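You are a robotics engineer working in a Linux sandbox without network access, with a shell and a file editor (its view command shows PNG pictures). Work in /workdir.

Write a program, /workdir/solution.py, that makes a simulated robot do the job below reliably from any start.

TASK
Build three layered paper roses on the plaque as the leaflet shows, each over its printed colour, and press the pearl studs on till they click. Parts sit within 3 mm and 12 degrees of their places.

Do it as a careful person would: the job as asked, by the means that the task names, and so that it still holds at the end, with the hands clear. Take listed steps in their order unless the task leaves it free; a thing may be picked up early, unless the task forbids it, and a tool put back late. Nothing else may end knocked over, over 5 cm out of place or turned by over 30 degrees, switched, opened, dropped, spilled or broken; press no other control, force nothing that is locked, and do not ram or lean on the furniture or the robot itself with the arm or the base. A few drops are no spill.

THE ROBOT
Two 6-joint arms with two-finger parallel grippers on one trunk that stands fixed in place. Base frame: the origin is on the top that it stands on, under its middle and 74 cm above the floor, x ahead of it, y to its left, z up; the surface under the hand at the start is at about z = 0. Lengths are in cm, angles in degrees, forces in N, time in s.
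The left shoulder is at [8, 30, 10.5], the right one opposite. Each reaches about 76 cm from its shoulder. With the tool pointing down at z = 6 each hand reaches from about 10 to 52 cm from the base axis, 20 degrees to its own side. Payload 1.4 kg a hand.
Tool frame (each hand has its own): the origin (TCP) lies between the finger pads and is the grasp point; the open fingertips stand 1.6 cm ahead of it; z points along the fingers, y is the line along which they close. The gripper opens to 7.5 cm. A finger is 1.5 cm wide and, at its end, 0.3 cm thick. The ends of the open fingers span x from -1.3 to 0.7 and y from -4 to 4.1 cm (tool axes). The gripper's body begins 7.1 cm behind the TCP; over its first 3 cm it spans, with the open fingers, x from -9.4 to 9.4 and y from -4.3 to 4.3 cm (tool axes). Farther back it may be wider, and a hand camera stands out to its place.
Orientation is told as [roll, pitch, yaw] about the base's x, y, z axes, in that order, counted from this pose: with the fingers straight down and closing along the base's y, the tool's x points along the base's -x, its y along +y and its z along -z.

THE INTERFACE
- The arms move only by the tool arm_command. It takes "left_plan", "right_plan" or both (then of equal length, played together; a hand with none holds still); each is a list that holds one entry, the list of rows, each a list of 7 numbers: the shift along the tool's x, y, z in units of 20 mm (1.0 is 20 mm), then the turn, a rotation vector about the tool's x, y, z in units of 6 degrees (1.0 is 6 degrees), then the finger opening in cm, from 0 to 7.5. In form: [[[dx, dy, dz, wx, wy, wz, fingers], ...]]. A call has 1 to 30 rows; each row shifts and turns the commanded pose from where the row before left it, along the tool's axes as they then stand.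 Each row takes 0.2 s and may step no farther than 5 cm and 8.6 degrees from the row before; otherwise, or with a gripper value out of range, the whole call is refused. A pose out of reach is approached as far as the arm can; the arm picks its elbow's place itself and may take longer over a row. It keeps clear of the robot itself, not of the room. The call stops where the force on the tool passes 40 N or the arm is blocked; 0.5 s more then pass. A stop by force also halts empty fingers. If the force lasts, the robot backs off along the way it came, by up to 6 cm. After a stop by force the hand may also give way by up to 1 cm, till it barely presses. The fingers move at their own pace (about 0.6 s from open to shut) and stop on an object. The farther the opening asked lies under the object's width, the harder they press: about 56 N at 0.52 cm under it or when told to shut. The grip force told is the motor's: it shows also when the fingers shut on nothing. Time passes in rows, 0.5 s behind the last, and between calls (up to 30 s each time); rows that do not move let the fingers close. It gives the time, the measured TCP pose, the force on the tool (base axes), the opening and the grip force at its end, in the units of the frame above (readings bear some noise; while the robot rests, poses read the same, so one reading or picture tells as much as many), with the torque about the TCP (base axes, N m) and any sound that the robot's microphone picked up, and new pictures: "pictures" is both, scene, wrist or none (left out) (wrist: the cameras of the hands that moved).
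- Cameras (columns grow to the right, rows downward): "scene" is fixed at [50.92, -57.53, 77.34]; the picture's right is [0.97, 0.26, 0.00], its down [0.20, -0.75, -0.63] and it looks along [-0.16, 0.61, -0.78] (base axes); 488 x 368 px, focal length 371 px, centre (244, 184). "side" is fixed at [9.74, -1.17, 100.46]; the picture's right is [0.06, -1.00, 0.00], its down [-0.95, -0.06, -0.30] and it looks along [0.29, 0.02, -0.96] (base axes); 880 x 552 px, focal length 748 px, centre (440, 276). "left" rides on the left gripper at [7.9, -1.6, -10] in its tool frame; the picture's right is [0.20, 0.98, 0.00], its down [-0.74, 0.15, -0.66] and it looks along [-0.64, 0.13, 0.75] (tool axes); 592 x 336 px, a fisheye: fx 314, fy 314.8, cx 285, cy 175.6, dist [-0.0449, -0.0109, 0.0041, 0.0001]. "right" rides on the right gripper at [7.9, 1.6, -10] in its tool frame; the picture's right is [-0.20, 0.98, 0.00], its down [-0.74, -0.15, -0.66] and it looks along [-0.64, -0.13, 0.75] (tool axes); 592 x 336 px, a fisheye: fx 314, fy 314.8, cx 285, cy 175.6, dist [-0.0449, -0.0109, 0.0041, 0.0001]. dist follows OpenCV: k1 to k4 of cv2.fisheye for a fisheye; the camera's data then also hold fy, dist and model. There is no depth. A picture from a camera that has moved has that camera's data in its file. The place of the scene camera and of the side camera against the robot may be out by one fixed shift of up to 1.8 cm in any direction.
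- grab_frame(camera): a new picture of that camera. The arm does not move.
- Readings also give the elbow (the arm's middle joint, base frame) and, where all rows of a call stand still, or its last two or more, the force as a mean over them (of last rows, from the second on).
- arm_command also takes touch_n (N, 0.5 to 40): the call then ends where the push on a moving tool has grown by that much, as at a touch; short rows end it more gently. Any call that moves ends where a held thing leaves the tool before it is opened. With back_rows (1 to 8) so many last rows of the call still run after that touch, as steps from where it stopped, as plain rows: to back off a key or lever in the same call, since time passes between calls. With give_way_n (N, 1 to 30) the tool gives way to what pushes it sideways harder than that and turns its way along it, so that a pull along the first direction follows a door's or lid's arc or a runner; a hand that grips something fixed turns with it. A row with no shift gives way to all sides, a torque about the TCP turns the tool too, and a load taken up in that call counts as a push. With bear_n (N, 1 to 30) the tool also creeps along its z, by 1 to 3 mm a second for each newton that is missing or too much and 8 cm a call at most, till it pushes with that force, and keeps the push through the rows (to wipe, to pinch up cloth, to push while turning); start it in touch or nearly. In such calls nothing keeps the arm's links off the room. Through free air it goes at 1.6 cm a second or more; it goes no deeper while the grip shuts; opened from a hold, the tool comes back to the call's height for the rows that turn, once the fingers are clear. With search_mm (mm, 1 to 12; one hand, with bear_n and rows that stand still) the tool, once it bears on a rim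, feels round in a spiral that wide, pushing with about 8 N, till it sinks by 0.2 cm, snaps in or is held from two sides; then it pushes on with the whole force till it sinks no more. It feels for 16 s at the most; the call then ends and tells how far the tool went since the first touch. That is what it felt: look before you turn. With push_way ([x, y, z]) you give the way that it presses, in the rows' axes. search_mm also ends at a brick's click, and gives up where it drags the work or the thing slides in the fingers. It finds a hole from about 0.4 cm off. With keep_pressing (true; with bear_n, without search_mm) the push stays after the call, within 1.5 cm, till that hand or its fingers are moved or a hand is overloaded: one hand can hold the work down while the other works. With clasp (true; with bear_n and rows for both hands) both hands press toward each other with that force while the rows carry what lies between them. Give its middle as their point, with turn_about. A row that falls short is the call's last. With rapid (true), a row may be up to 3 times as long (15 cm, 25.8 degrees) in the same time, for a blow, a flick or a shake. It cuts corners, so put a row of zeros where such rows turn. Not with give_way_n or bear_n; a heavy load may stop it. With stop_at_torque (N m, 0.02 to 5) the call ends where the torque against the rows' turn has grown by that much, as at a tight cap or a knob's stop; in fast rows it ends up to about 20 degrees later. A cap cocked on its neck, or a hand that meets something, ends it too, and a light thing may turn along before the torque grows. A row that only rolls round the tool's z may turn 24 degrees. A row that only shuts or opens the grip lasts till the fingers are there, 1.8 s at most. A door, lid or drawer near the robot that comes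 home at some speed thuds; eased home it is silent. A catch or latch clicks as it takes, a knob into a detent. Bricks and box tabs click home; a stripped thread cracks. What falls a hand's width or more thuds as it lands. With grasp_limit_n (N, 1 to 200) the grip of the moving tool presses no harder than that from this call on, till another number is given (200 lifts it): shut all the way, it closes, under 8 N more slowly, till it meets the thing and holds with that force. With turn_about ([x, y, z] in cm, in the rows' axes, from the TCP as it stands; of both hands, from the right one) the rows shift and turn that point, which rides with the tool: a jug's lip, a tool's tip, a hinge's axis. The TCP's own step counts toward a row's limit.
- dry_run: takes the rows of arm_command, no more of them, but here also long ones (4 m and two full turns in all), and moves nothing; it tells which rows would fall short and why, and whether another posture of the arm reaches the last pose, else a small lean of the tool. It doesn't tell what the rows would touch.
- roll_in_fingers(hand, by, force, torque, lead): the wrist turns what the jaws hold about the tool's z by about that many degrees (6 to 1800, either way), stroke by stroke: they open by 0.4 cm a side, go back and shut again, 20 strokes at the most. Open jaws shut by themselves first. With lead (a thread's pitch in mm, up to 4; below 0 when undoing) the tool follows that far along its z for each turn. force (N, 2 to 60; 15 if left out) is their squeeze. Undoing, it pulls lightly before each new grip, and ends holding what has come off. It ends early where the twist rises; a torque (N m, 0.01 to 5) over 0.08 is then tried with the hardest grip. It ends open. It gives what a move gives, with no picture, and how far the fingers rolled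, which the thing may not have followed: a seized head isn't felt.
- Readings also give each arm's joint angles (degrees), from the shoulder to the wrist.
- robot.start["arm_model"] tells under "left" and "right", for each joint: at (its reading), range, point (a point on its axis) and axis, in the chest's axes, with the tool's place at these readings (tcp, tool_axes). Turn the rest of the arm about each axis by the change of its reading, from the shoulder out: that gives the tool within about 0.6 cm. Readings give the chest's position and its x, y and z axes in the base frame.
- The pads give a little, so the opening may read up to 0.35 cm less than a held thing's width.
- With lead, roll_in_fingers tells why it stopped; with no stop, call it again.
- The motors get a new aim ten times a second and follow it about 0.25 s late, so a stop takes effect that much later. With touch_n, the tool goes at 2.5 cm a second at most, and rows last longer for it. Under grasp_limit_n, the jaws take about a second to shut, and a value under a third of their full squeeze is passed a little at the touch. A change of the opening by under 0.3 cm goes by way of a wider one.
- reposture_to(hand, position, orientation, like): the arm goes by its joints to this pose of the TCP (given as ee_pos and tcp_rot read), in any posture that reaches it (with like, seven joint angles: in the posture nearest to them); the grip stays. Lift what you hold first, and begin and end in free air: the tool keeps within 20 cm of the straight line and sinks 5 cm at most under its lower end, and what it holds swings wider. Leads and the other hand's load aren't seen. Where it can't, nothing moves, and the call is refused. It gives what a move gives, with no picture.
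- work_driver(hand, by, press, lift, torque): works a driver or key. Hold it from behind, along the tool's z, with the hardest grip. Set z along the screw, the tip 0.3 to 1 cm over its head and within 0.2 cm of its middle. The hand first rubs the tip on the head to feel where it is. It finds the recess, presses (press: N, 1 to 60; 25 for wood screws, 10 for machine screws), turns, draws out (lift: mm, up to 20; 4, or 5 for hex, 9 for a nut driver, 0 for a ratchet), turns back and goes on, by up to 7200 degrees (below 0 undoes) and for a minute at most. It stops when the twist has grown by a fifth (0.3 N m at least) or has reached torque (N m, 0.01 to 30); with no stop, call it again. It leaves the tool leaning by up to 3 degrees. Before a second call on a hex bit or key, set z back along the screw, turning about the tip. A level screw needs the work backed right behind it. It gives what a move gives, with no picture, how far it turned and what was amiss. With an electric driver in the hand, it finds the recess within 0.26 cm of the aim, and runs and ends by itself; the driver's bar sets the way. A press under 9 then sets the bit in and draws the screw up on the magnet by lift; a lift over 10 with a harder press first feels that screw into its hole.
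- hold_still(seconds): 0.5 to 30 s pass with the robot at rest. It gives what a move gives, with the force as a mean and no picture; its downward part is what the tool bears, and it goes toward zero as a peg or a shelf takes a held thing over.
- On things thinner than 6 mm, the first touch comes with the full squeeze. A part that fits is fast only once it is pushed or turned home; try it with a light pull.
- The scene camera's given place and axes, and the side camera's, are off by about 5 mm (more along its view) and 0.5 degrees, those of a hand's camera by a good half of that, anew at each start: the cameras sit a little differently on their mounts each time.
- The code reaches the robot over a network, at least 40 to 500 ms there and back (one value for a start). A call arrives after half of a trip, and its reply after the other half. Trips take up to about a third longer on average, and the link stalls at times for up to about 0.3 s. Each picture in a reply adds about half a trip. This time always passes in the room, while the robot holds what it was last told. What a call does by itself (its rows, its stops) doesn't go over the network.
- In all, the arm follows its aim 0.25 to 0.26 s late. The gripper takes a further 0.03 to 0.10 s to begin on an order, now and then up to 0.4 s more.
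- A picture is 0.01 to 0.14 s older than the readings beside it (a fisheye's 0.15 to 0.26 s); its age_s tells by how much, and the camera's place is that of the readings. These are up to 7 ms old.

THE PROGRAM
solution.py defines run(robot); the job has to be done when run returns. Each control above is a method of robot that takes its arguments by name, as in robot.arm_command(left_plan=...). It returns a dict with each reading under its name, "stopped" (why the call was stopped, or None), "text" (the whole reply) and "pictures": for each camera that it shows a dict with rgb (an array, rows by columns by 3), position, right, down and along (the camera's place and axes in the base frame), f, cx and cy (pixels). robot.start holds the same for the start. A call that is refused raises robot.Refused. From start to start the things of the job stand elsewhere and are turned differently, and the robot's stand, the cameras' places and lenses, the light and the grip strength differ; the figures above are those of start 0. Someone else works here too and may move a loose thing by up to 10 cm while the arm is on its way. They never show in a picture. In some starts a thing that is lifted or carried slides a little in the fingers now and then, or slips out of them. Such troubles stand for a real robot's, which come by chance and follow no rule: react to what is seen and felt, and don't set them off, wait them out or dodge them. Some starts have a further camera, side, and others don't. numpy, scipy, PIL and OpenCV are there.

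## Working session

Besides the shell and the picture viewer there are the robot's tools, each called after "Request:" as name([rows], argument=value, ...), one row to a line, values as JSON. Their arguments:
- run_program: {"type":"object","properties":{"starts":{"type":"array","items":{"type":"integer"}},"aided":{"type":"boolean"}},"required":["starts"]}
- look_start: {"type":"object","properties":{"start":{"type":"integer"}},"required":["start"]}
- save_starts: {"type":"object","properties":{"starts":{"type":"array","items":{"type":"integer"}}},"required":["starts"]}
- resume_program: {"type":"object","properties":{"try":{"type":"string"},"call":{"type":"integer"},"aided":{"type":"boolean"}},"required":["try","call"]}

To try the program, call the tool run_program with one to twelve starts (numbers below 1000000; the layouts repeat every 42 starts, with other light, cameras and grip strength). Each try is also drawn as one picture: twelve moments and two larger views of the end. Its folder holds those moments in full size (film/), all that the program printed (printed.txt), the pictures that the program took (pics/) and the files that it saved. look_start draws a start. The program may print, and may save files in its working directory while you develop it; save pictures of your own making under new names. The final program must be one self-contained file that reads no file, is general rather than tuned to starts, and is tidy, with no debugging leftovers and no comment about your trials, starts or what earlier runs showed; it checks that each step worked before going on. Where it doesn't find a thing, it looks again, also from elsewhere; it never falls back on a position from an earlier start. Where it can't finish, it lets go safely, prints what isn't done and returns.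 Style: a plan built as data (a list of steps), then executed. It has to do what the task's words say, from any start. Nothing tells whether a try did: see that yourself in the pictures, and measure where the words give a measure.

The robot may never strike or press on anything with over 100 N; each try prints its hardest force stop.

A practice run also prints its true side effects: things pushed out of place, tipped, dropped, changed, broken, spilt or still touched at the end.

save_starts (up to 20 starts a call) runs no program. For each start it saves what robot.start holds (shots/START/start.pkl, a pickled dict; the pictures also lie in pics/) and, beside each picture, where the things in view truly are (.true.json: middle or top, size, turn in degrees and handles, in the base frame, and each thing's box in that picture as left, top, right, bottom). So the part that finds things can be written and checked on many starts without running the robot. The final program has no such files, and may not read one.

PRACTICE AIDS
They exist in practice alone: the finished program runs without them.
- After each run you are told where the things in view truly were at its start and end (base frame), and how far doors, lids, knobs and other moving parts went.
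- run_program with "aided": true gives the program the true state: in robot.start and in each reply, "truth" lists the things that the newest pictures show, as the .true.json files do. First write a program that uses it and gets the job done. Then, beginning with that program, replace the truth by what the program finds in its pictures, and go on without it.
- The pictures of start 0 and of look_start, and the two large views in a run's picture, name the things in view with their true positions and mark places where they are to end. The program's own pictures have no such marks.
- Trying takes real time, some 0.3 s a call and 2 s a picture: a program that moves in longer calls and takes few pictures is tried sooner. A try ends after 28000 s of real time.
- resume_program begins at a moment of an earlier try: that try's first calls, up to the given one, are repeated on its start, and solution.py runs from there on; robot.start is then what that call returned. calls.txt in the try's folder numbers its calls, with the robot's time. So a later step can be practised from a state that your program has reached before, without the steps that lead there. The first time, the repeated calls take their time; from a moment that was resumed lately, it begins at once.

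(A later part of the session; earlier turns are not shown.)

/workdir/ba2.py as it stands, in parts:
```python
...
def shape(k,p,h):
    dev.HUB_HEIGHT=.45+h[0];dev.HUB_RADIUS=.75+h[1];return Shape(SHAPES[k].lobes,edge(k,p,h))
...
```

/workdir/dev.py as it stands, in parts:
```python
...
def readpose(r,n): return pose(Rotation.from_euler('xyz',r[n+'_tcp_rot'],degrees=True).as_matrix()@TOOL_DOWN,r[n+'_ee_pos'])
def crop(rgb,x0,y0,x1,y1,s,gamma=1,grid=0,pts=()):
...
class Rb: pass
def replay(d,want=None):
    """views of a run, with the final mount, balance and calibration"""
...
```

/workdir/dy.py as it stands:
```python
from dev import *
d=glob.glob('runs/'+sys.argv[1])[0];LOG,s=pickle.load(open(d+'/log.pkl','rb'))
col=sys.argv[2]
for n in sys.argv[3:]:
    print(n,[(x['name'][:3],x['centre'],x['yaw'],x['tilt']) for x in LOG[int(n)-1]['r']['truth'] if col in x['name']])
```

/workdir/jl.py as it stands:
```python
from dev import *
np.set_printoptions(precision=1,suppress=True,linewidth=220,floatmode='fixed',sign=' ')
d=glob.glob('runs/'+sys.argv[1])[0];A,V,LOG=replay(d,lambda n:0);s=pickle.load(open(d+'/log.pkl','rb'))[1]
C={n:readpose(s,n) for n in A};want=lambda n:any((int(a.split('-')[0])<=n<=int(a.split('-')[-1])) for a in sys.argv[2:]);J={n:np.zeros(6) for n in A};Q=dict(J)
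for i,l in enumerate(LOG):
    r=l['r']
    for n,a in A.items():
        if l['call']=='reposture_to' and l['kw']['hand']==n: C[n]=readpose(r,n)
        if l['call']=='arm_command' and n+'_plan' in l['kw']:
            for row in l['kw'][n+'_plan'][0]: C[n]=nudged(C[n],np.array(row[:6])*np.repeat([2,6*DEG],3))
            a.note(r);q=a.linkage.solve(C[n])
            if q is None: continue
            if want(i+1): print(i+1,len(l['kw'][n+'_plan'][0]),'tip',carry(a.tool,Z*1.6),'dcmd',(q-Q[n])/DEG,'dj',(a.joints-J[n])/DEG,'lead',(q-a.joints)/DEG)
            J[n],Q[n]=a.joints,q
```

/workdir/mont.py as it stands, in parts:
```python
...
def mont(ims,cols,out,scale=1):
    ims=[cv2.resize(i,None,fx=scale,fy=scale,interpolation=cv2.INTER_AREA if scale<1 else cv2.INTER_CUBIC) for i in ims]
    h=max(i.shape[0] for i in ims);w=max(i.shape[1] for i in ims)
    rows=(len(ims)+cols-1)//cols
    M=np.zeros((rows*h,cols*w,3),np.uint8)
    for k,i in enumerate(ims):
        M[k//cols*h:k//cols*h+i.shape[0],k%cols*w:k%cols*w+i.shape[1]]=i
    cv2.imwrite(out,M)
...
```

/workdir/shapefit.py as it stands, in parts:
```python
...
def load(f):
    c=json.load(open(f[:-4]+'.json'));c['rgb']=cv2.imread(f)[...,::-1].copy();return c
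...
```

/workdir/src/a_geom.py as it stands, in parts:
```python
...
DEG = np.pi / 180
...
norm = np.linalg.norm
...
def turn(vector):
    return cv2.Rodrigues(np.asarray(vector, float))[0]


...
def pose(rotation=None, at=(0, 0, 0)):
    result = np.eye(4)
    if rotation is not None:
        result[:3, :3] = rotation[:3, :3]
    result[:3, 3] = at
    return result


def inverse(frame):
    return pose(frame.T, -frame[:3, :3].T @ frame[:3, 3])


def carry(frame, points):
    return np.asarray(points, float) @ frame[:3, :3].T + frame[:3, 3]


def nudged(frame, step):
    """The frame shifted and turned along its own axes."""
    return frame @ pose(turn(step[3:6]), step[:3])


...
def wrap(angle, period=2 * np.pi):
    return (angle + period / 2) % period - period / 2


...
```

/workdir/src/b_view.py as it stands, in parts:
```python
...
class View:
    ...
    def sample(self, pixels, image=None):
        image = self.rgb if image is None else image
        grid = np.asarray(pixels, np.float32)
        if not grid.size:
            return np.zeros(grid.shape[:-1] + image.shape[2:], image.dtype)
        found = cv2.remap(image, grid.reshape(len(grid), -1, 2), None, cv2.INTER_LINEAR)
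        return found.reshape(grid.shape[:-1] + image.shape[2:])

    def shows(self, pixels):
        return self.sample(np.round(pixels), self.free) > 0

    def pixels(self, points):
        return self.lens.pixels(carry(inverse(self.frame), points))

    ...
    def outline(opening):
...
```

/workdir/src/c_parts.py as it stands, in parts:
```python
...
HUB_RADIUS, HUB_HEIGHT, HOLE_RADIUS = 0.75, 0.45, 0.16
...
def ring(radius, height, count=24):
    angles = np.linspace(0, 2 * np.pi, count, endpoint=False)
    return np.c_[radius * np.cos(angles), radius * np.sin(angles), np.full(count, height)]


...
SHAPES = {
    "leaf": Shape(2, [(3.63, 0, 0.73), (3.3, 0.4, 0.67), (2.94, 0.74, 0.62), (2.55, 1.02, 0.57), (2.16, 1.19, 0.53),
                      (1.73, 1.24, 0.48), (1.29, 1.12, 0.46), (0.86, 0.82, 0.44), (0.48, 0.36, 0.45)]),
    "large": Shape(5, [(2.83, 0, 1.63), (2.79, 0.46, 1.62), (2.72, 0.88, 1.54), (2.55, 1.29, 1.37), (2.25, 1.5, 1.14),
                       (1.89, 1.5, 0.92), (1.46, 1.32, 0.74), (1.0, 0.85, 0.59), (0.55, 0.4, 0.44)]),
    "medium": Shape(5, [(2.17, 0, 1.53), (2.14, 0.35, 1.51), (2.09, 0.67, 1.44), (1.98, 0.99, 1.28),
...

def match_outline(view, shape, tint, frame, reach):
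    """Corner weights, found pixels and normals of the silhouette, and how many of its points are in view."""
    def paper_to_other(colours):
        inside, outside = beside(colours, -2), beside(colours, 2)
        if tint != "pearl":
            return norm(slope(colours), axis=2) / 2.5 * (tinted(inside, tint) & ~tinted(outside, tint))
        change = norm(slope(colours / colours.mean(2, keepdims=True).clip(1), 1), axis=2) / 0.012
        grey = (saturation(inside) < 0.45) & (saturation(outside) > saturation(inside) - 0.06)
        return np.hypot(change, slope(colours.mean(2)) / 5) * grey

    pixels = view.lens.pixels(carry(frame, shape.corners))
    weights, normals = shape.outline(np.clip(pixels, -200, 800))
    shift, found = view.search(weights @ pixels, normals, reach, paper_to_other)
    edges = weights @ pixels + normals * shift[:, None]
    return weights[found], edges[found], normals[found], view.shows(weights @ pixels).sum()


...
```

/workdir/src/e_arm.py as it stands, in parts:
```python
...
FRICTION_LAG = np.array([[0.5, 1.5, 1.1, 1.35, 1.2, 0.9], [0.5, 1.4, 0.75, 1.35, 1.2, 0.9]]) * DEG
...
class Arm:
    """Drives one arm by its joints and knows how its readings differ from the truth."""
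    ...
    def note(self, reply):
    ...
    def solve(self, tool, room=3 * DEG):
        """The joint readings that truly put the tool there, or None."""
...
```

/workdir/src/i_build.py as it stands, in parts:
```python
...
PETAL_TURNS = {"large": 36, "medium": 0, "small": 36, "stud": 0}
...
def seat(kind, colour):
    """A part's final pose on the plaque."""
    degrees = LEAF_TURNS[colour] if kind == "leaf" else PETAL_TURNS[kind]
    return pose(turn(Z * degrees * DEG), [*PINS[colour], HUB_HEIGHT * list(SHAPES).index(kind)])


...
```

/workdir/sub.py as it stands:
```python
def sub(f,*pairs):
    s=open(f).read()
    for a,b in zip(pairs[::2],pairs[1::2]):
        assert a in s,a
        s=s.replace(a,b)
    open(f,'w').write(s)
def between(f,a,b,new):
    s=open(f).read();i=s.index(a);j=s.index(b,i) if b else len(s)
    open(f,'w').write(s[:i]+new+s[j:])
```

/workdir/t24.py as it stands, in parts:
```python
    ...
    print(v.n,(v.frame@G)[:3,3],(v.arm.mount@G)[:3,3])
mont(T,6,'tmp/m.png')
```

```bash
cd /workdir && cat > t25.py <<'E'
from dev import *
np.set_printoptions(precision=1,suppress=True,linewidth=220,floatmode='fixed',sign=' ')
for d in sorted(glob.glob(sys.argv[1])):
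  LOG,s=pickle.load(open(d+'/log.pkl','rb'));rb=Rb();rb.start=s;A={n:Arm(rb,n) for n in ('left','right')}
  C={n:readpose(s,n) for n in A};J={n:A[n].joints for n in A};O={n:[] for n in A}
  for i,l in enumerate(LOG):
    r=l['r']
    for n,a in A.items():
        if l['call']=='reposture_to' and l['kw']['hand']==n: C[n]=readpose(LOG[i-1]['r'],n)
        if l['call']=='arm_command' and n+'_plan' in l['kw']:
            P=C[n]
            for row in l['kw'][n+'_plan'][0]:
                if any(row[:6]): P=C[n]
                C[n]=nudged(C[n],np.array(row[:6])*np.repeat([2,6*DEG],3))
            a.note(r);q=a.linkage.solve(C[n]);p=a.linkage.solve(P)
            if q is None or p is None: continue
            w=np.sign(q-p);sl=(w*(a.joints-J[n])>1*DEG)&(not any(row[:6]))
            O[n].append([i+1,*np.where(sl,(q-a.joints-w*np.where(w>0,FRICTION_LAG[1],FRICTION_LAG[0]))/DEG,np.nan)]);J[n]=a.joints
  for n in A:
    o=np.array(O[n]);print(d[5:],n[0],' '.join('%d:%s'%(c[0,0],np.nanmedian(c[:,2:5],0)) for c in np.array_split(o,max(1,len(o)//45))))
E
python t25.py 'runs/020_start[236]*' 2>/dev/null;python dy.py 020_start36 "medium yellow" 360 361 362 363 364 365 366 367 368 369; python jl.py 020_start36 362-369;  grep "^#3[56][0-9]" runs/020_start36/trace.txt | grep -v arm_com| cut -c1-150
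```

```text
020_start20 l 1:[ 0.0 -0.3  0.1] 122:[-0.1  0.1  0.0] 256:[ 0.1 -0.5  0.3] 575:[ 0.6 -2.0  0.9] 687:[ 0.1  0.4 -0.3]
020_start20 r 2:[-0.0 -0.0  0.1] 309:[-0.0 -0.1  0.2] 384:[-0.1 -0.2  0.3] 454:[ 0.2  0.1 -0.1] 711:[-0.3 -0.2  1.0] 912:[-0.4  0.2  0.7]
020_start3 l 1:[ 0.0  0.0  0.1] 116:[ 0.0  0.0 -0.0] 286:[-0.1  0.3 -0.3]
020_start3 r 2:[-0.1  0.1 -0.1] 233:[-0.0  0.2 -0.1] 405:[-0.5 -0.0  0.2] 484:[-0.3  0.1  0.1] 569:[-0.1  0.1 -0.0]
020_start33 l 1:[-0.1 -0.1 -0.1]
020_start33 r 2:[-0.0 -0.1 -0.0]
020_start36 l 1:[ 0.1  0.1 -0.1] 123:[ 0.2 -0.2  0.1] 219:[-0.3 -0.1  0.1] 317:[-0.6 -0.2  0.7]
020_start36 r 2:[ 0.2  0.0  0.1]
020_start6 l 1:[ 0.2 -0.3  0.2] 119:[-0.1  0.0 -0.1] 232:[-0.0 -0.2 -0.1] 336:[ 0.1 -0.1 -0.0] 582:[ 0.1 -0.9  0.6]
020_start6 r 2:[-0.0 -0.1  0.0] 322:[-0.1 -0.3 -0.0] 437:[-0.1  0.0  0.2] 678:[ 0.2  nan  0.8] 737:[ 0.2 -0.3  0.2] 806:[-0.2  0.0 -0.3] 870:[-0.3  0.0 -0.2]
360 [('med', [30.5, 7.3, 5.5], -27.0, 23)]
361 [('med', [30.2, 6.9, 5.0], -27.0, 22)]
362 [('med', [30.2, 6.9, 5.0], -27.0, 22)]
363 [('med', [30.2, 6.9, 5.4], -27.0, 23)]
364 [('med', [30.2, 6.9, 5.4], -27.0, 23)]
365 [('med', [30.5, 7.7, 5.4], -27.0, 25)]
366 [('med', [30.4, 7.6, 5.4], -27.0, 24)]
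367 [('med', [30.4, 7.6, 5.5], -27.0, 24)]
368 [('med', [30.5, 7.3, 5.5], -27.0, 24)]
369 [('med', [30.4, 7.3, 5.5], -27.0, 24)]
363 3 tip [ 30.7   7.1   5.1] dcmd [-0.0 -1.9 -0.0  0.0  0.0  0.0] dj [-0.1 -0.7  0.1 -0.1  0.0  0.0] lead [ 0.2 -1.5 -1.7  0.5 -0.2 -0.2]
365 3 tip [ 31.0   8.0   5.1] dcmd [ 0.0  0.0  0.0 -2.4  1.9 -0.0] dj [ 0.1  0.1 -0.2 -1.7  0.8 -0.0] lead [ 0.2 -1.6 -1.5 -0.1  0.8 -0.2]
366 3 tip [ 30.9   7.8   5.1] dcmd [ 0.0  0.0  0.0  2.2 -2.3 -0.0] dj [ 0.0 -0.0 -0.0  0.5 -0.3 -0.0] lead [ 0.2 -1.6 -1.5  1.6 -1.2 -0.2]
367 3 tip [ 30.9   7.8   5.1] dcmd [-0.0 -0.0  0.0  0.4 -0.1  0.0] dj [ 0.0 -0.0  0.0 -0.0 -0.0 -0.0] lead [ 0.2 -1.6 -1.5  2.0 -1.3 -0.2]
368 3 tip [ 30.9   7.6   5.1] dcmd [ 0.0  0.0  0.0  0.4 -0.1 -0.0] dj [ 0.0  0.0 -0.0  0.4 -0.5 -0.0] lead [ 0.1 -1.6 -1.5  2.0 -1.0 -0.2]
369 3 tip [ 30.8   7.5   5.1] dcmd [ 0.0  0.0  0.0  0.1  1.7 -0.0] dj [-0.0 -0.0  0.1  0.2  0.2  0.0] lead [ 0.1 -1.5 -1.5  2.0  0.5 -0.2]
#352     held [ 0.38  0.03  2.20] lean 2 z 0.44 0.97 4.27
#354     held [ 0.38  0.03  2.20] lean 1 z 5.99 0.92 4.27
#357     held [ 0.38  0.03  2.20] lean 0 z 6.27 0.93 4.27
#357       tip [-1.28 -1.87 -2.34] sd [ 0.02  0.02  0.02] true [ 0.47  2.17  2.45] [-6.1, -9.1, -3.9]
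#361   over [57 42 60 69 -3 -8]
#362     held [ 0.38  0.03  2.20] lean 1 z 3.92 0.46 4.27
#362       tip [ 0.09  0.44  0.11] sd [ 0.01  0.01  0.01] true [ 0.18 -0.28  0.15] [3.9, 5.4, 2.2]
#364     held [ 0.38  0.03  2.20] lean 0 z 4.43 0.44 4.27
#364       tip [ 0.06  0.39 -0.35] sd [ 0.01  0.01  0.01] true [ 0.18 -0.28  0.55] [5.9, 8.4, 2.1]
```

```bash
cd /workdir && python dy.py 020_start36 "medium yellow" 357 358 359; python jl.py 020_start36 356-361 | cut -c1-170; cat > t26.py <<'E'
from dev import *
T=[]
for r,ns in (('020_start36',(357,362,382)),('020_start20',(666,673,681)),('020_start6',(472,475,479,590,598,635,644,648)),('020_start3',range(340,560)),('020_start15',range(330,480))):
    A,V,LOG=replay('runs/'+r,lambda n:n in ns);W=[v for v in V if 'held' in v.log and 'plaque' in v.log and v.log['held'][0] in('medium','small')]
    for v in (W if len(ns)<12 else W[1::2][:5]):
        k,t,H=v.log['held'];G=inverse(v.arm.mount)@H;x,y=np.round(v.lens.pixels(carry(G,Z*.8))).astype(int);s=int(SHAPES[k].radius*24)+6;px=v.lens.pixels(carry(G,SHAPES[k].corners))
        im=cv2.resize(crop(v.rgb.clip(0,255),x-s,y-s,x+s,y+s,3,.7,0,[((SHAPES[k].outline(px)[0]@px)[::4],(255,0,0)),(v.lens.pixels(carry(G,ring(.3,.45,6))),(0,255,0))]),(230,230),interpolation=cv2.INTER_AREA);cv2.putText(im,str(v.n),(3,14),0,.5,(0,0,255));T.append(im)
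mont(T,8,'tmp/m.png')
E
rm tmp/m.png; python t26.py
```

```text
357 [('med', [31.5, 9.0, 7.3], -25.0, 1)]
358 [('med', [30.1, 6.8, 5.3], -27.0, 22)]
359 [('med', [30.5, 7.3, 5.3], -27.0, 23)]
356 11 tip [ 32.1   9.3   6.9] dcmd [ 38.5  28.1 -45.0  20.4  -3.8 -13.5] dj [ 38.6  23.2 -40.6  18.5  -2.1 -12.0] lead [ 0.2  3.2 -5.9  3.4 -1.2 -1.2]
358 4 tip [ 30.6   7.1   4.9] dcmd [  0.2 -14.6  27.6 -15.4  -0.2  -0.5] dj [  0.2 -10.1  22.7 -11.7  -0.4  -0.7] lead [ 0.2 -1.4 -1.1 -0.3 -1.0 -1.0]
359 3 tip [ 30.9   7.5   4.9] dcmd [-0.2 -0.2 -0.7 -1.1 -0.0 -0.0] dj [-0.0 -0.0 -0.1 -1.2 -0.1 -0.1] lead [ 0.1 -1.5 -1.7 -0.2 -0.9 -0.9]
360 3 tip [ 30.9   7.5   5.2] dcmd [ 0.2 -0.3  0.2  1.7  0.3  0.1] dj [ 0.1 -0.5  0.2 -0.1  0.1  0.0] lead [ 0.2 -1.3 -1.7  1.5 -0.7 -0.8]
361 3 tip [ 30.7   7.1   4.6] dcmd [-0.2  1.1  1.4 -1.3  0.6  0.6] dj [-0.1  0.0  1.3 -0.3  0.1  0.1] lead [ 0.1 -0.3 -1.6  0.5 -0.2 -0.2]
```

View /workdir/tmp/m.png

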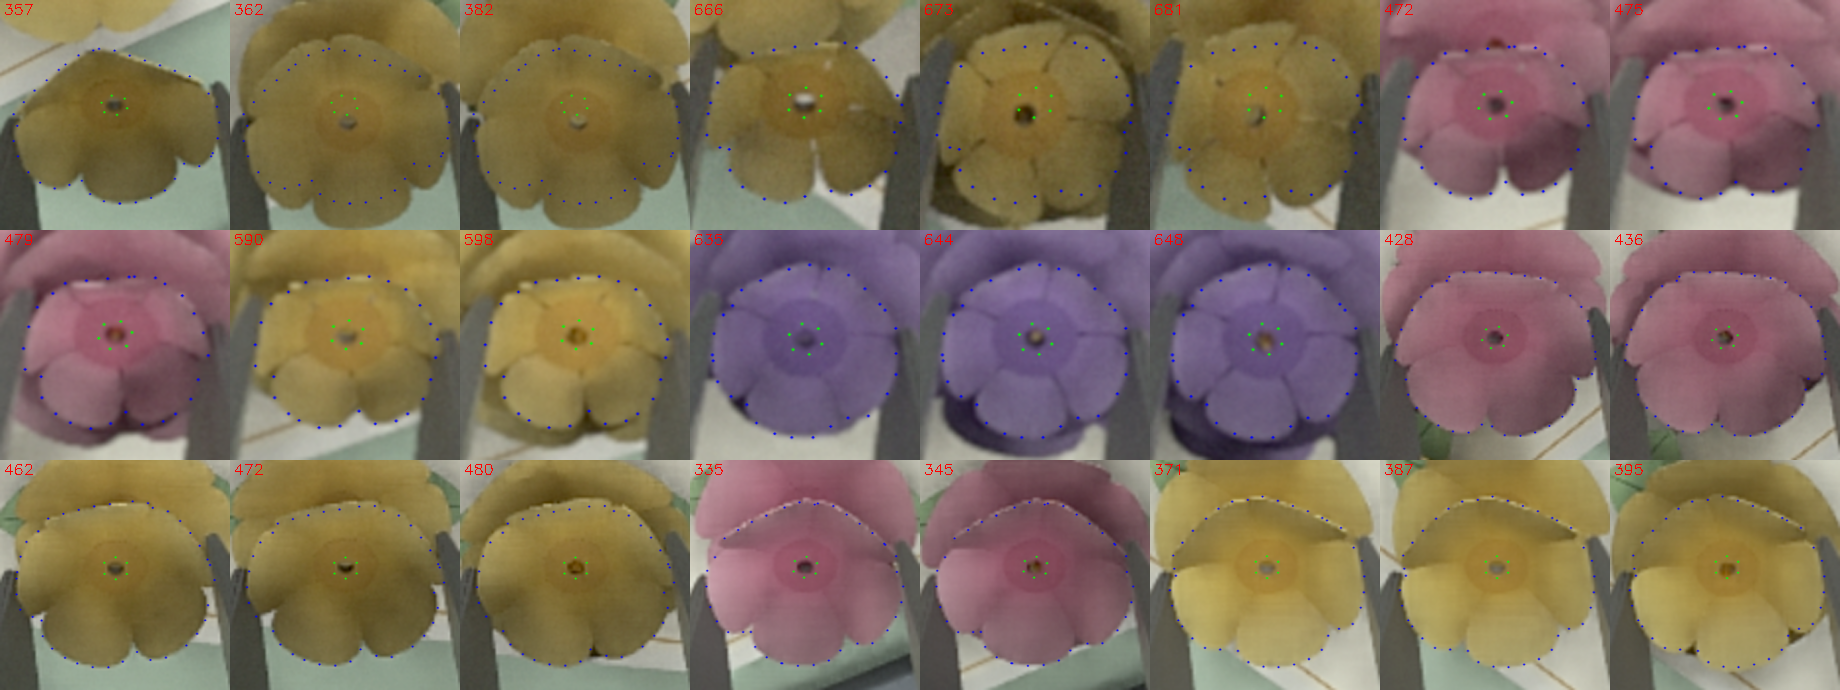

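```bash
cd /workdir && python - <<'E'
from sub import *
sub('src/c_parts.py','def match_outline(','''def hole_shift(view, frame):
    """How far the plainest spot on the hub of a part (camera frame) lies from where its hole should be."""
    steps = np.linspace(-0.9, 0.9, 37)
    spots = np.dstack([*np.meshgrid(steps, steps), np.full((37, 37), HUB_HEIGHT)])
    colours, radius = view.sample(view.lens.pixels(carry(frame, spots))), norm(spots[..., :2], axis=2)
    odd = norm(colours - ndimage.median_filter(colours, (15, 15, 1)), axis=2) / colours.mean()
    spot = ndimage.gaussian_filter(np.sqrt(odd), 2) - ndimage.gaussian_filter(np.sqrt(odd), 5)
    return radius.flat[np.argmax(spot * (radius < 0.65) * (1 - radius / 2))]


def rim_support(view, shape, frame):
    """How well a picture's edges follow the rim of a part (camera frame), and its turn from that pose."""
    light = np.log(cv2.GaussianBlur(view.rgb, (0, 0), 0.8) + 10)
    slopes = [np.gradient(light, axis=axis) for axis in (1, 0)]
    shifts = np.array(list(itertools.product(np.arange(-3, 3.1, 0.75), repeat=2)))
    scores = []
    for angle in np.radians(np.arange(-36, 36, 2)):
        pixels = view.lens.pixels(carry(frame @ pose(turn(Z * angle)), shape.corners))
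        weights, normals = shape.outline(pixels)
        shown = view.shows(weights @ pixels)
        grid = (weights @ pixels)[shown, None] + shifts
        across = sum(view.sample(grid, image) * normals[shown, k, None, None] for k, image in enumerate(slopes))
        scores.append((np.tanh(norm(across, axis=2) / 0.06).sum(0).max() / max(shown.sum(), len(shown) / 2), angle))
    return max(scores)


def match_outline(''')
E
cat > t27.py <<'E'
from dev import *
import collections
np.set_printoptions(precision=2)
H=collections.defaultdict(list);S=collections.defaultdict(list);t0=time.time()
for d in sorted(glob.glob(sys.argv[1])):
    A,V,LOG=replay(d,lambda n:n>56)
    for v in V:
        if 'held' in v.log and v.log['held'][0]!='stud':
            k,t,F=v.log['held'];s=hole_shift(v,inverse(v.arm.mount)@F);H[k].append(s)
            if s>.14: print(d[9:],v.n,k,t,'%.2f'%s,[x['tilt'] for x in v.truth if k in x['name'] and (t in x['name'] or k=='leaf')],end='; ')
        if 'confirm' in v.log and 'plaque' in v.log:
            k,c,_=v.log['confirm'];K=list(SHAPES);i=K.index(k);P=[x for x in v.truth if 'plaque' in x['name']][0]
            for j in range(1,min(i+2,4)):
                sc,an=rim_support(v,SHAPES[K[j]],v.log['plaque']@seat(K[j],c));x=[x for x in v.truth if K[j]+' '+c in x['name']]
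                S[K[j],'absent' if j>i else 'top' if j==i else 'under'].append((sc,wrap(an/DEG-(x[0]['yaw']-P['yaw']-PETAL_TURNS[K[j]]),72) if x and j<=i else 0))
print()
for k in H: print(k,len(H[k]),np.percentile(H[k],[50,90,95]))
for k in sorted(S): a=np.array(S[k]);print(k,len(a),np.percentile(a[:,0],[0,10,50,90,100]),np.percentile(abs(a[:,1]),[50,80,90,100]))
print(time.time()-t0)
E
python t27.py 'runs/0[12][09]_start*' 2>&1 | tail -22
```

```text
Traceback (most recent call last):
  File "/workdir/t27.py", line 6, in <module>
    A,V,LOG=replay(d,lambda n:n>56)
            ~~~~~~^^^^^^^^^^^^^^^^^
  File "/workdir/dev.py", line 27, in replay
    LOG,s=pickle.load(open(d+'/log.pkl','rb'));rb=Rb();rb.start=s;A={n:Arm(rb,n) for n in ('left','right')};V=[]
                      ~~~~^^^^^^^^^^^^^^^^^^^
FileNotFoundError: [Errno 2] No such file or directory: 'runs/010_start0/log.pkl'
```

```bash
cd /workdir && sed -i "s/sorted(glob.glob(sys.argv\[1\]))/sorted(sum((glob.glob('runs\/'+a) for a in sys.argv[1:]),[]))/" t27.py; python t27.py '019_*' '020_*' 2>&1 | tail -22
```

```text
start0 150 leaf green 0.52 [3, 0, 0]; start21 91 leaf green 0.16 [3, 0, 0]; start21 111 leaf green 0.64 [0, 0, 7]; start21 133 leaf green 0.64 [0, 0, 13]; start15 91 leaf green 0.15 [1, 0, 0]; start15 97 leaf green 0.15 [1, 0, 0]; start15 103 leaf green 0.15 [1, 0, 0]; start15 132 leaf green 0.64 [0, 2, 0]; start15 137 leaf green 0.64 [0, 2, 0]; start15 146 leaf green 0.64 [0, 2, 0]; start20 110 leaf green 0.60 [0, 0, 1]; start20 118 leaf green 0.16 [0, 0, 2]; start20 673 small yellow 0.29 [29]; start20 677 small yellow 0.28 [30]; start20 681 small yellow 0.28 [31]; start20 689 small yellow 0.28 [31]; start3 213 leaf green 0.64 [0, 1, 0]; start36 144 leaf green 0.64 [3, 0, 0]; start36 233 leaf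 green 0.14 [0, 4, 0]; start36 362 medium yellow 0.60 [22]; start36 364 medium yellow 0.60 [23]; start36 370 medium yellow 0.55 [24]; start36 379 medium yellow 0.50 [24]; start36 382 medium yellow 0.60 [24]; start6 114 leaf green 0.51 [1, 0, 0]; 
leaf 201 [0.05 0.11 0.16]
large 175 [0.   0.05 0.05]
medium 157 [0.   0.07 0.1 ]
small 140 [0.05 0.07 0.1 ]
('large', 'absent') 23 [0.2  0.23 0.25 0.38 0.4 ] [0. 0. 0. 0.]
('large', 'top') 22 [0.81 0.87 0.94 0.97 0.99] [0. 1. 1. 1.]
('large', 'under') 48 [0.94 0.96 0.98 0.99 0.99] [0. 1. 1. 2.]
('medium', 'absent') 22 [0.24 0.28 0.38 0.47 0.5 ] [0. 0. 0. 0.]
('medium', 'top') 19 [0.93 0.94 0.96 0.98 0.99] [0.  1.  1.2 2. ]
('medium', 'under') 29 [0.71 0.75 0.8  0.83 0.87] [ 1.   3.4 16.4 35. ]
('small', 'absent') 19 [0.26 0.28 0.36 0.39 0.42] [0. 0. 0. 0.]
('small', 'top') 17 [0.87 0.93 0.96 0.99 1.  ] [1.  1.  1.4 3. ]
('small', 'under') 12 [0.79 0.79 0.82 0.88 0.89] [1. 1. 1. 2.]
76.67290043830872
```

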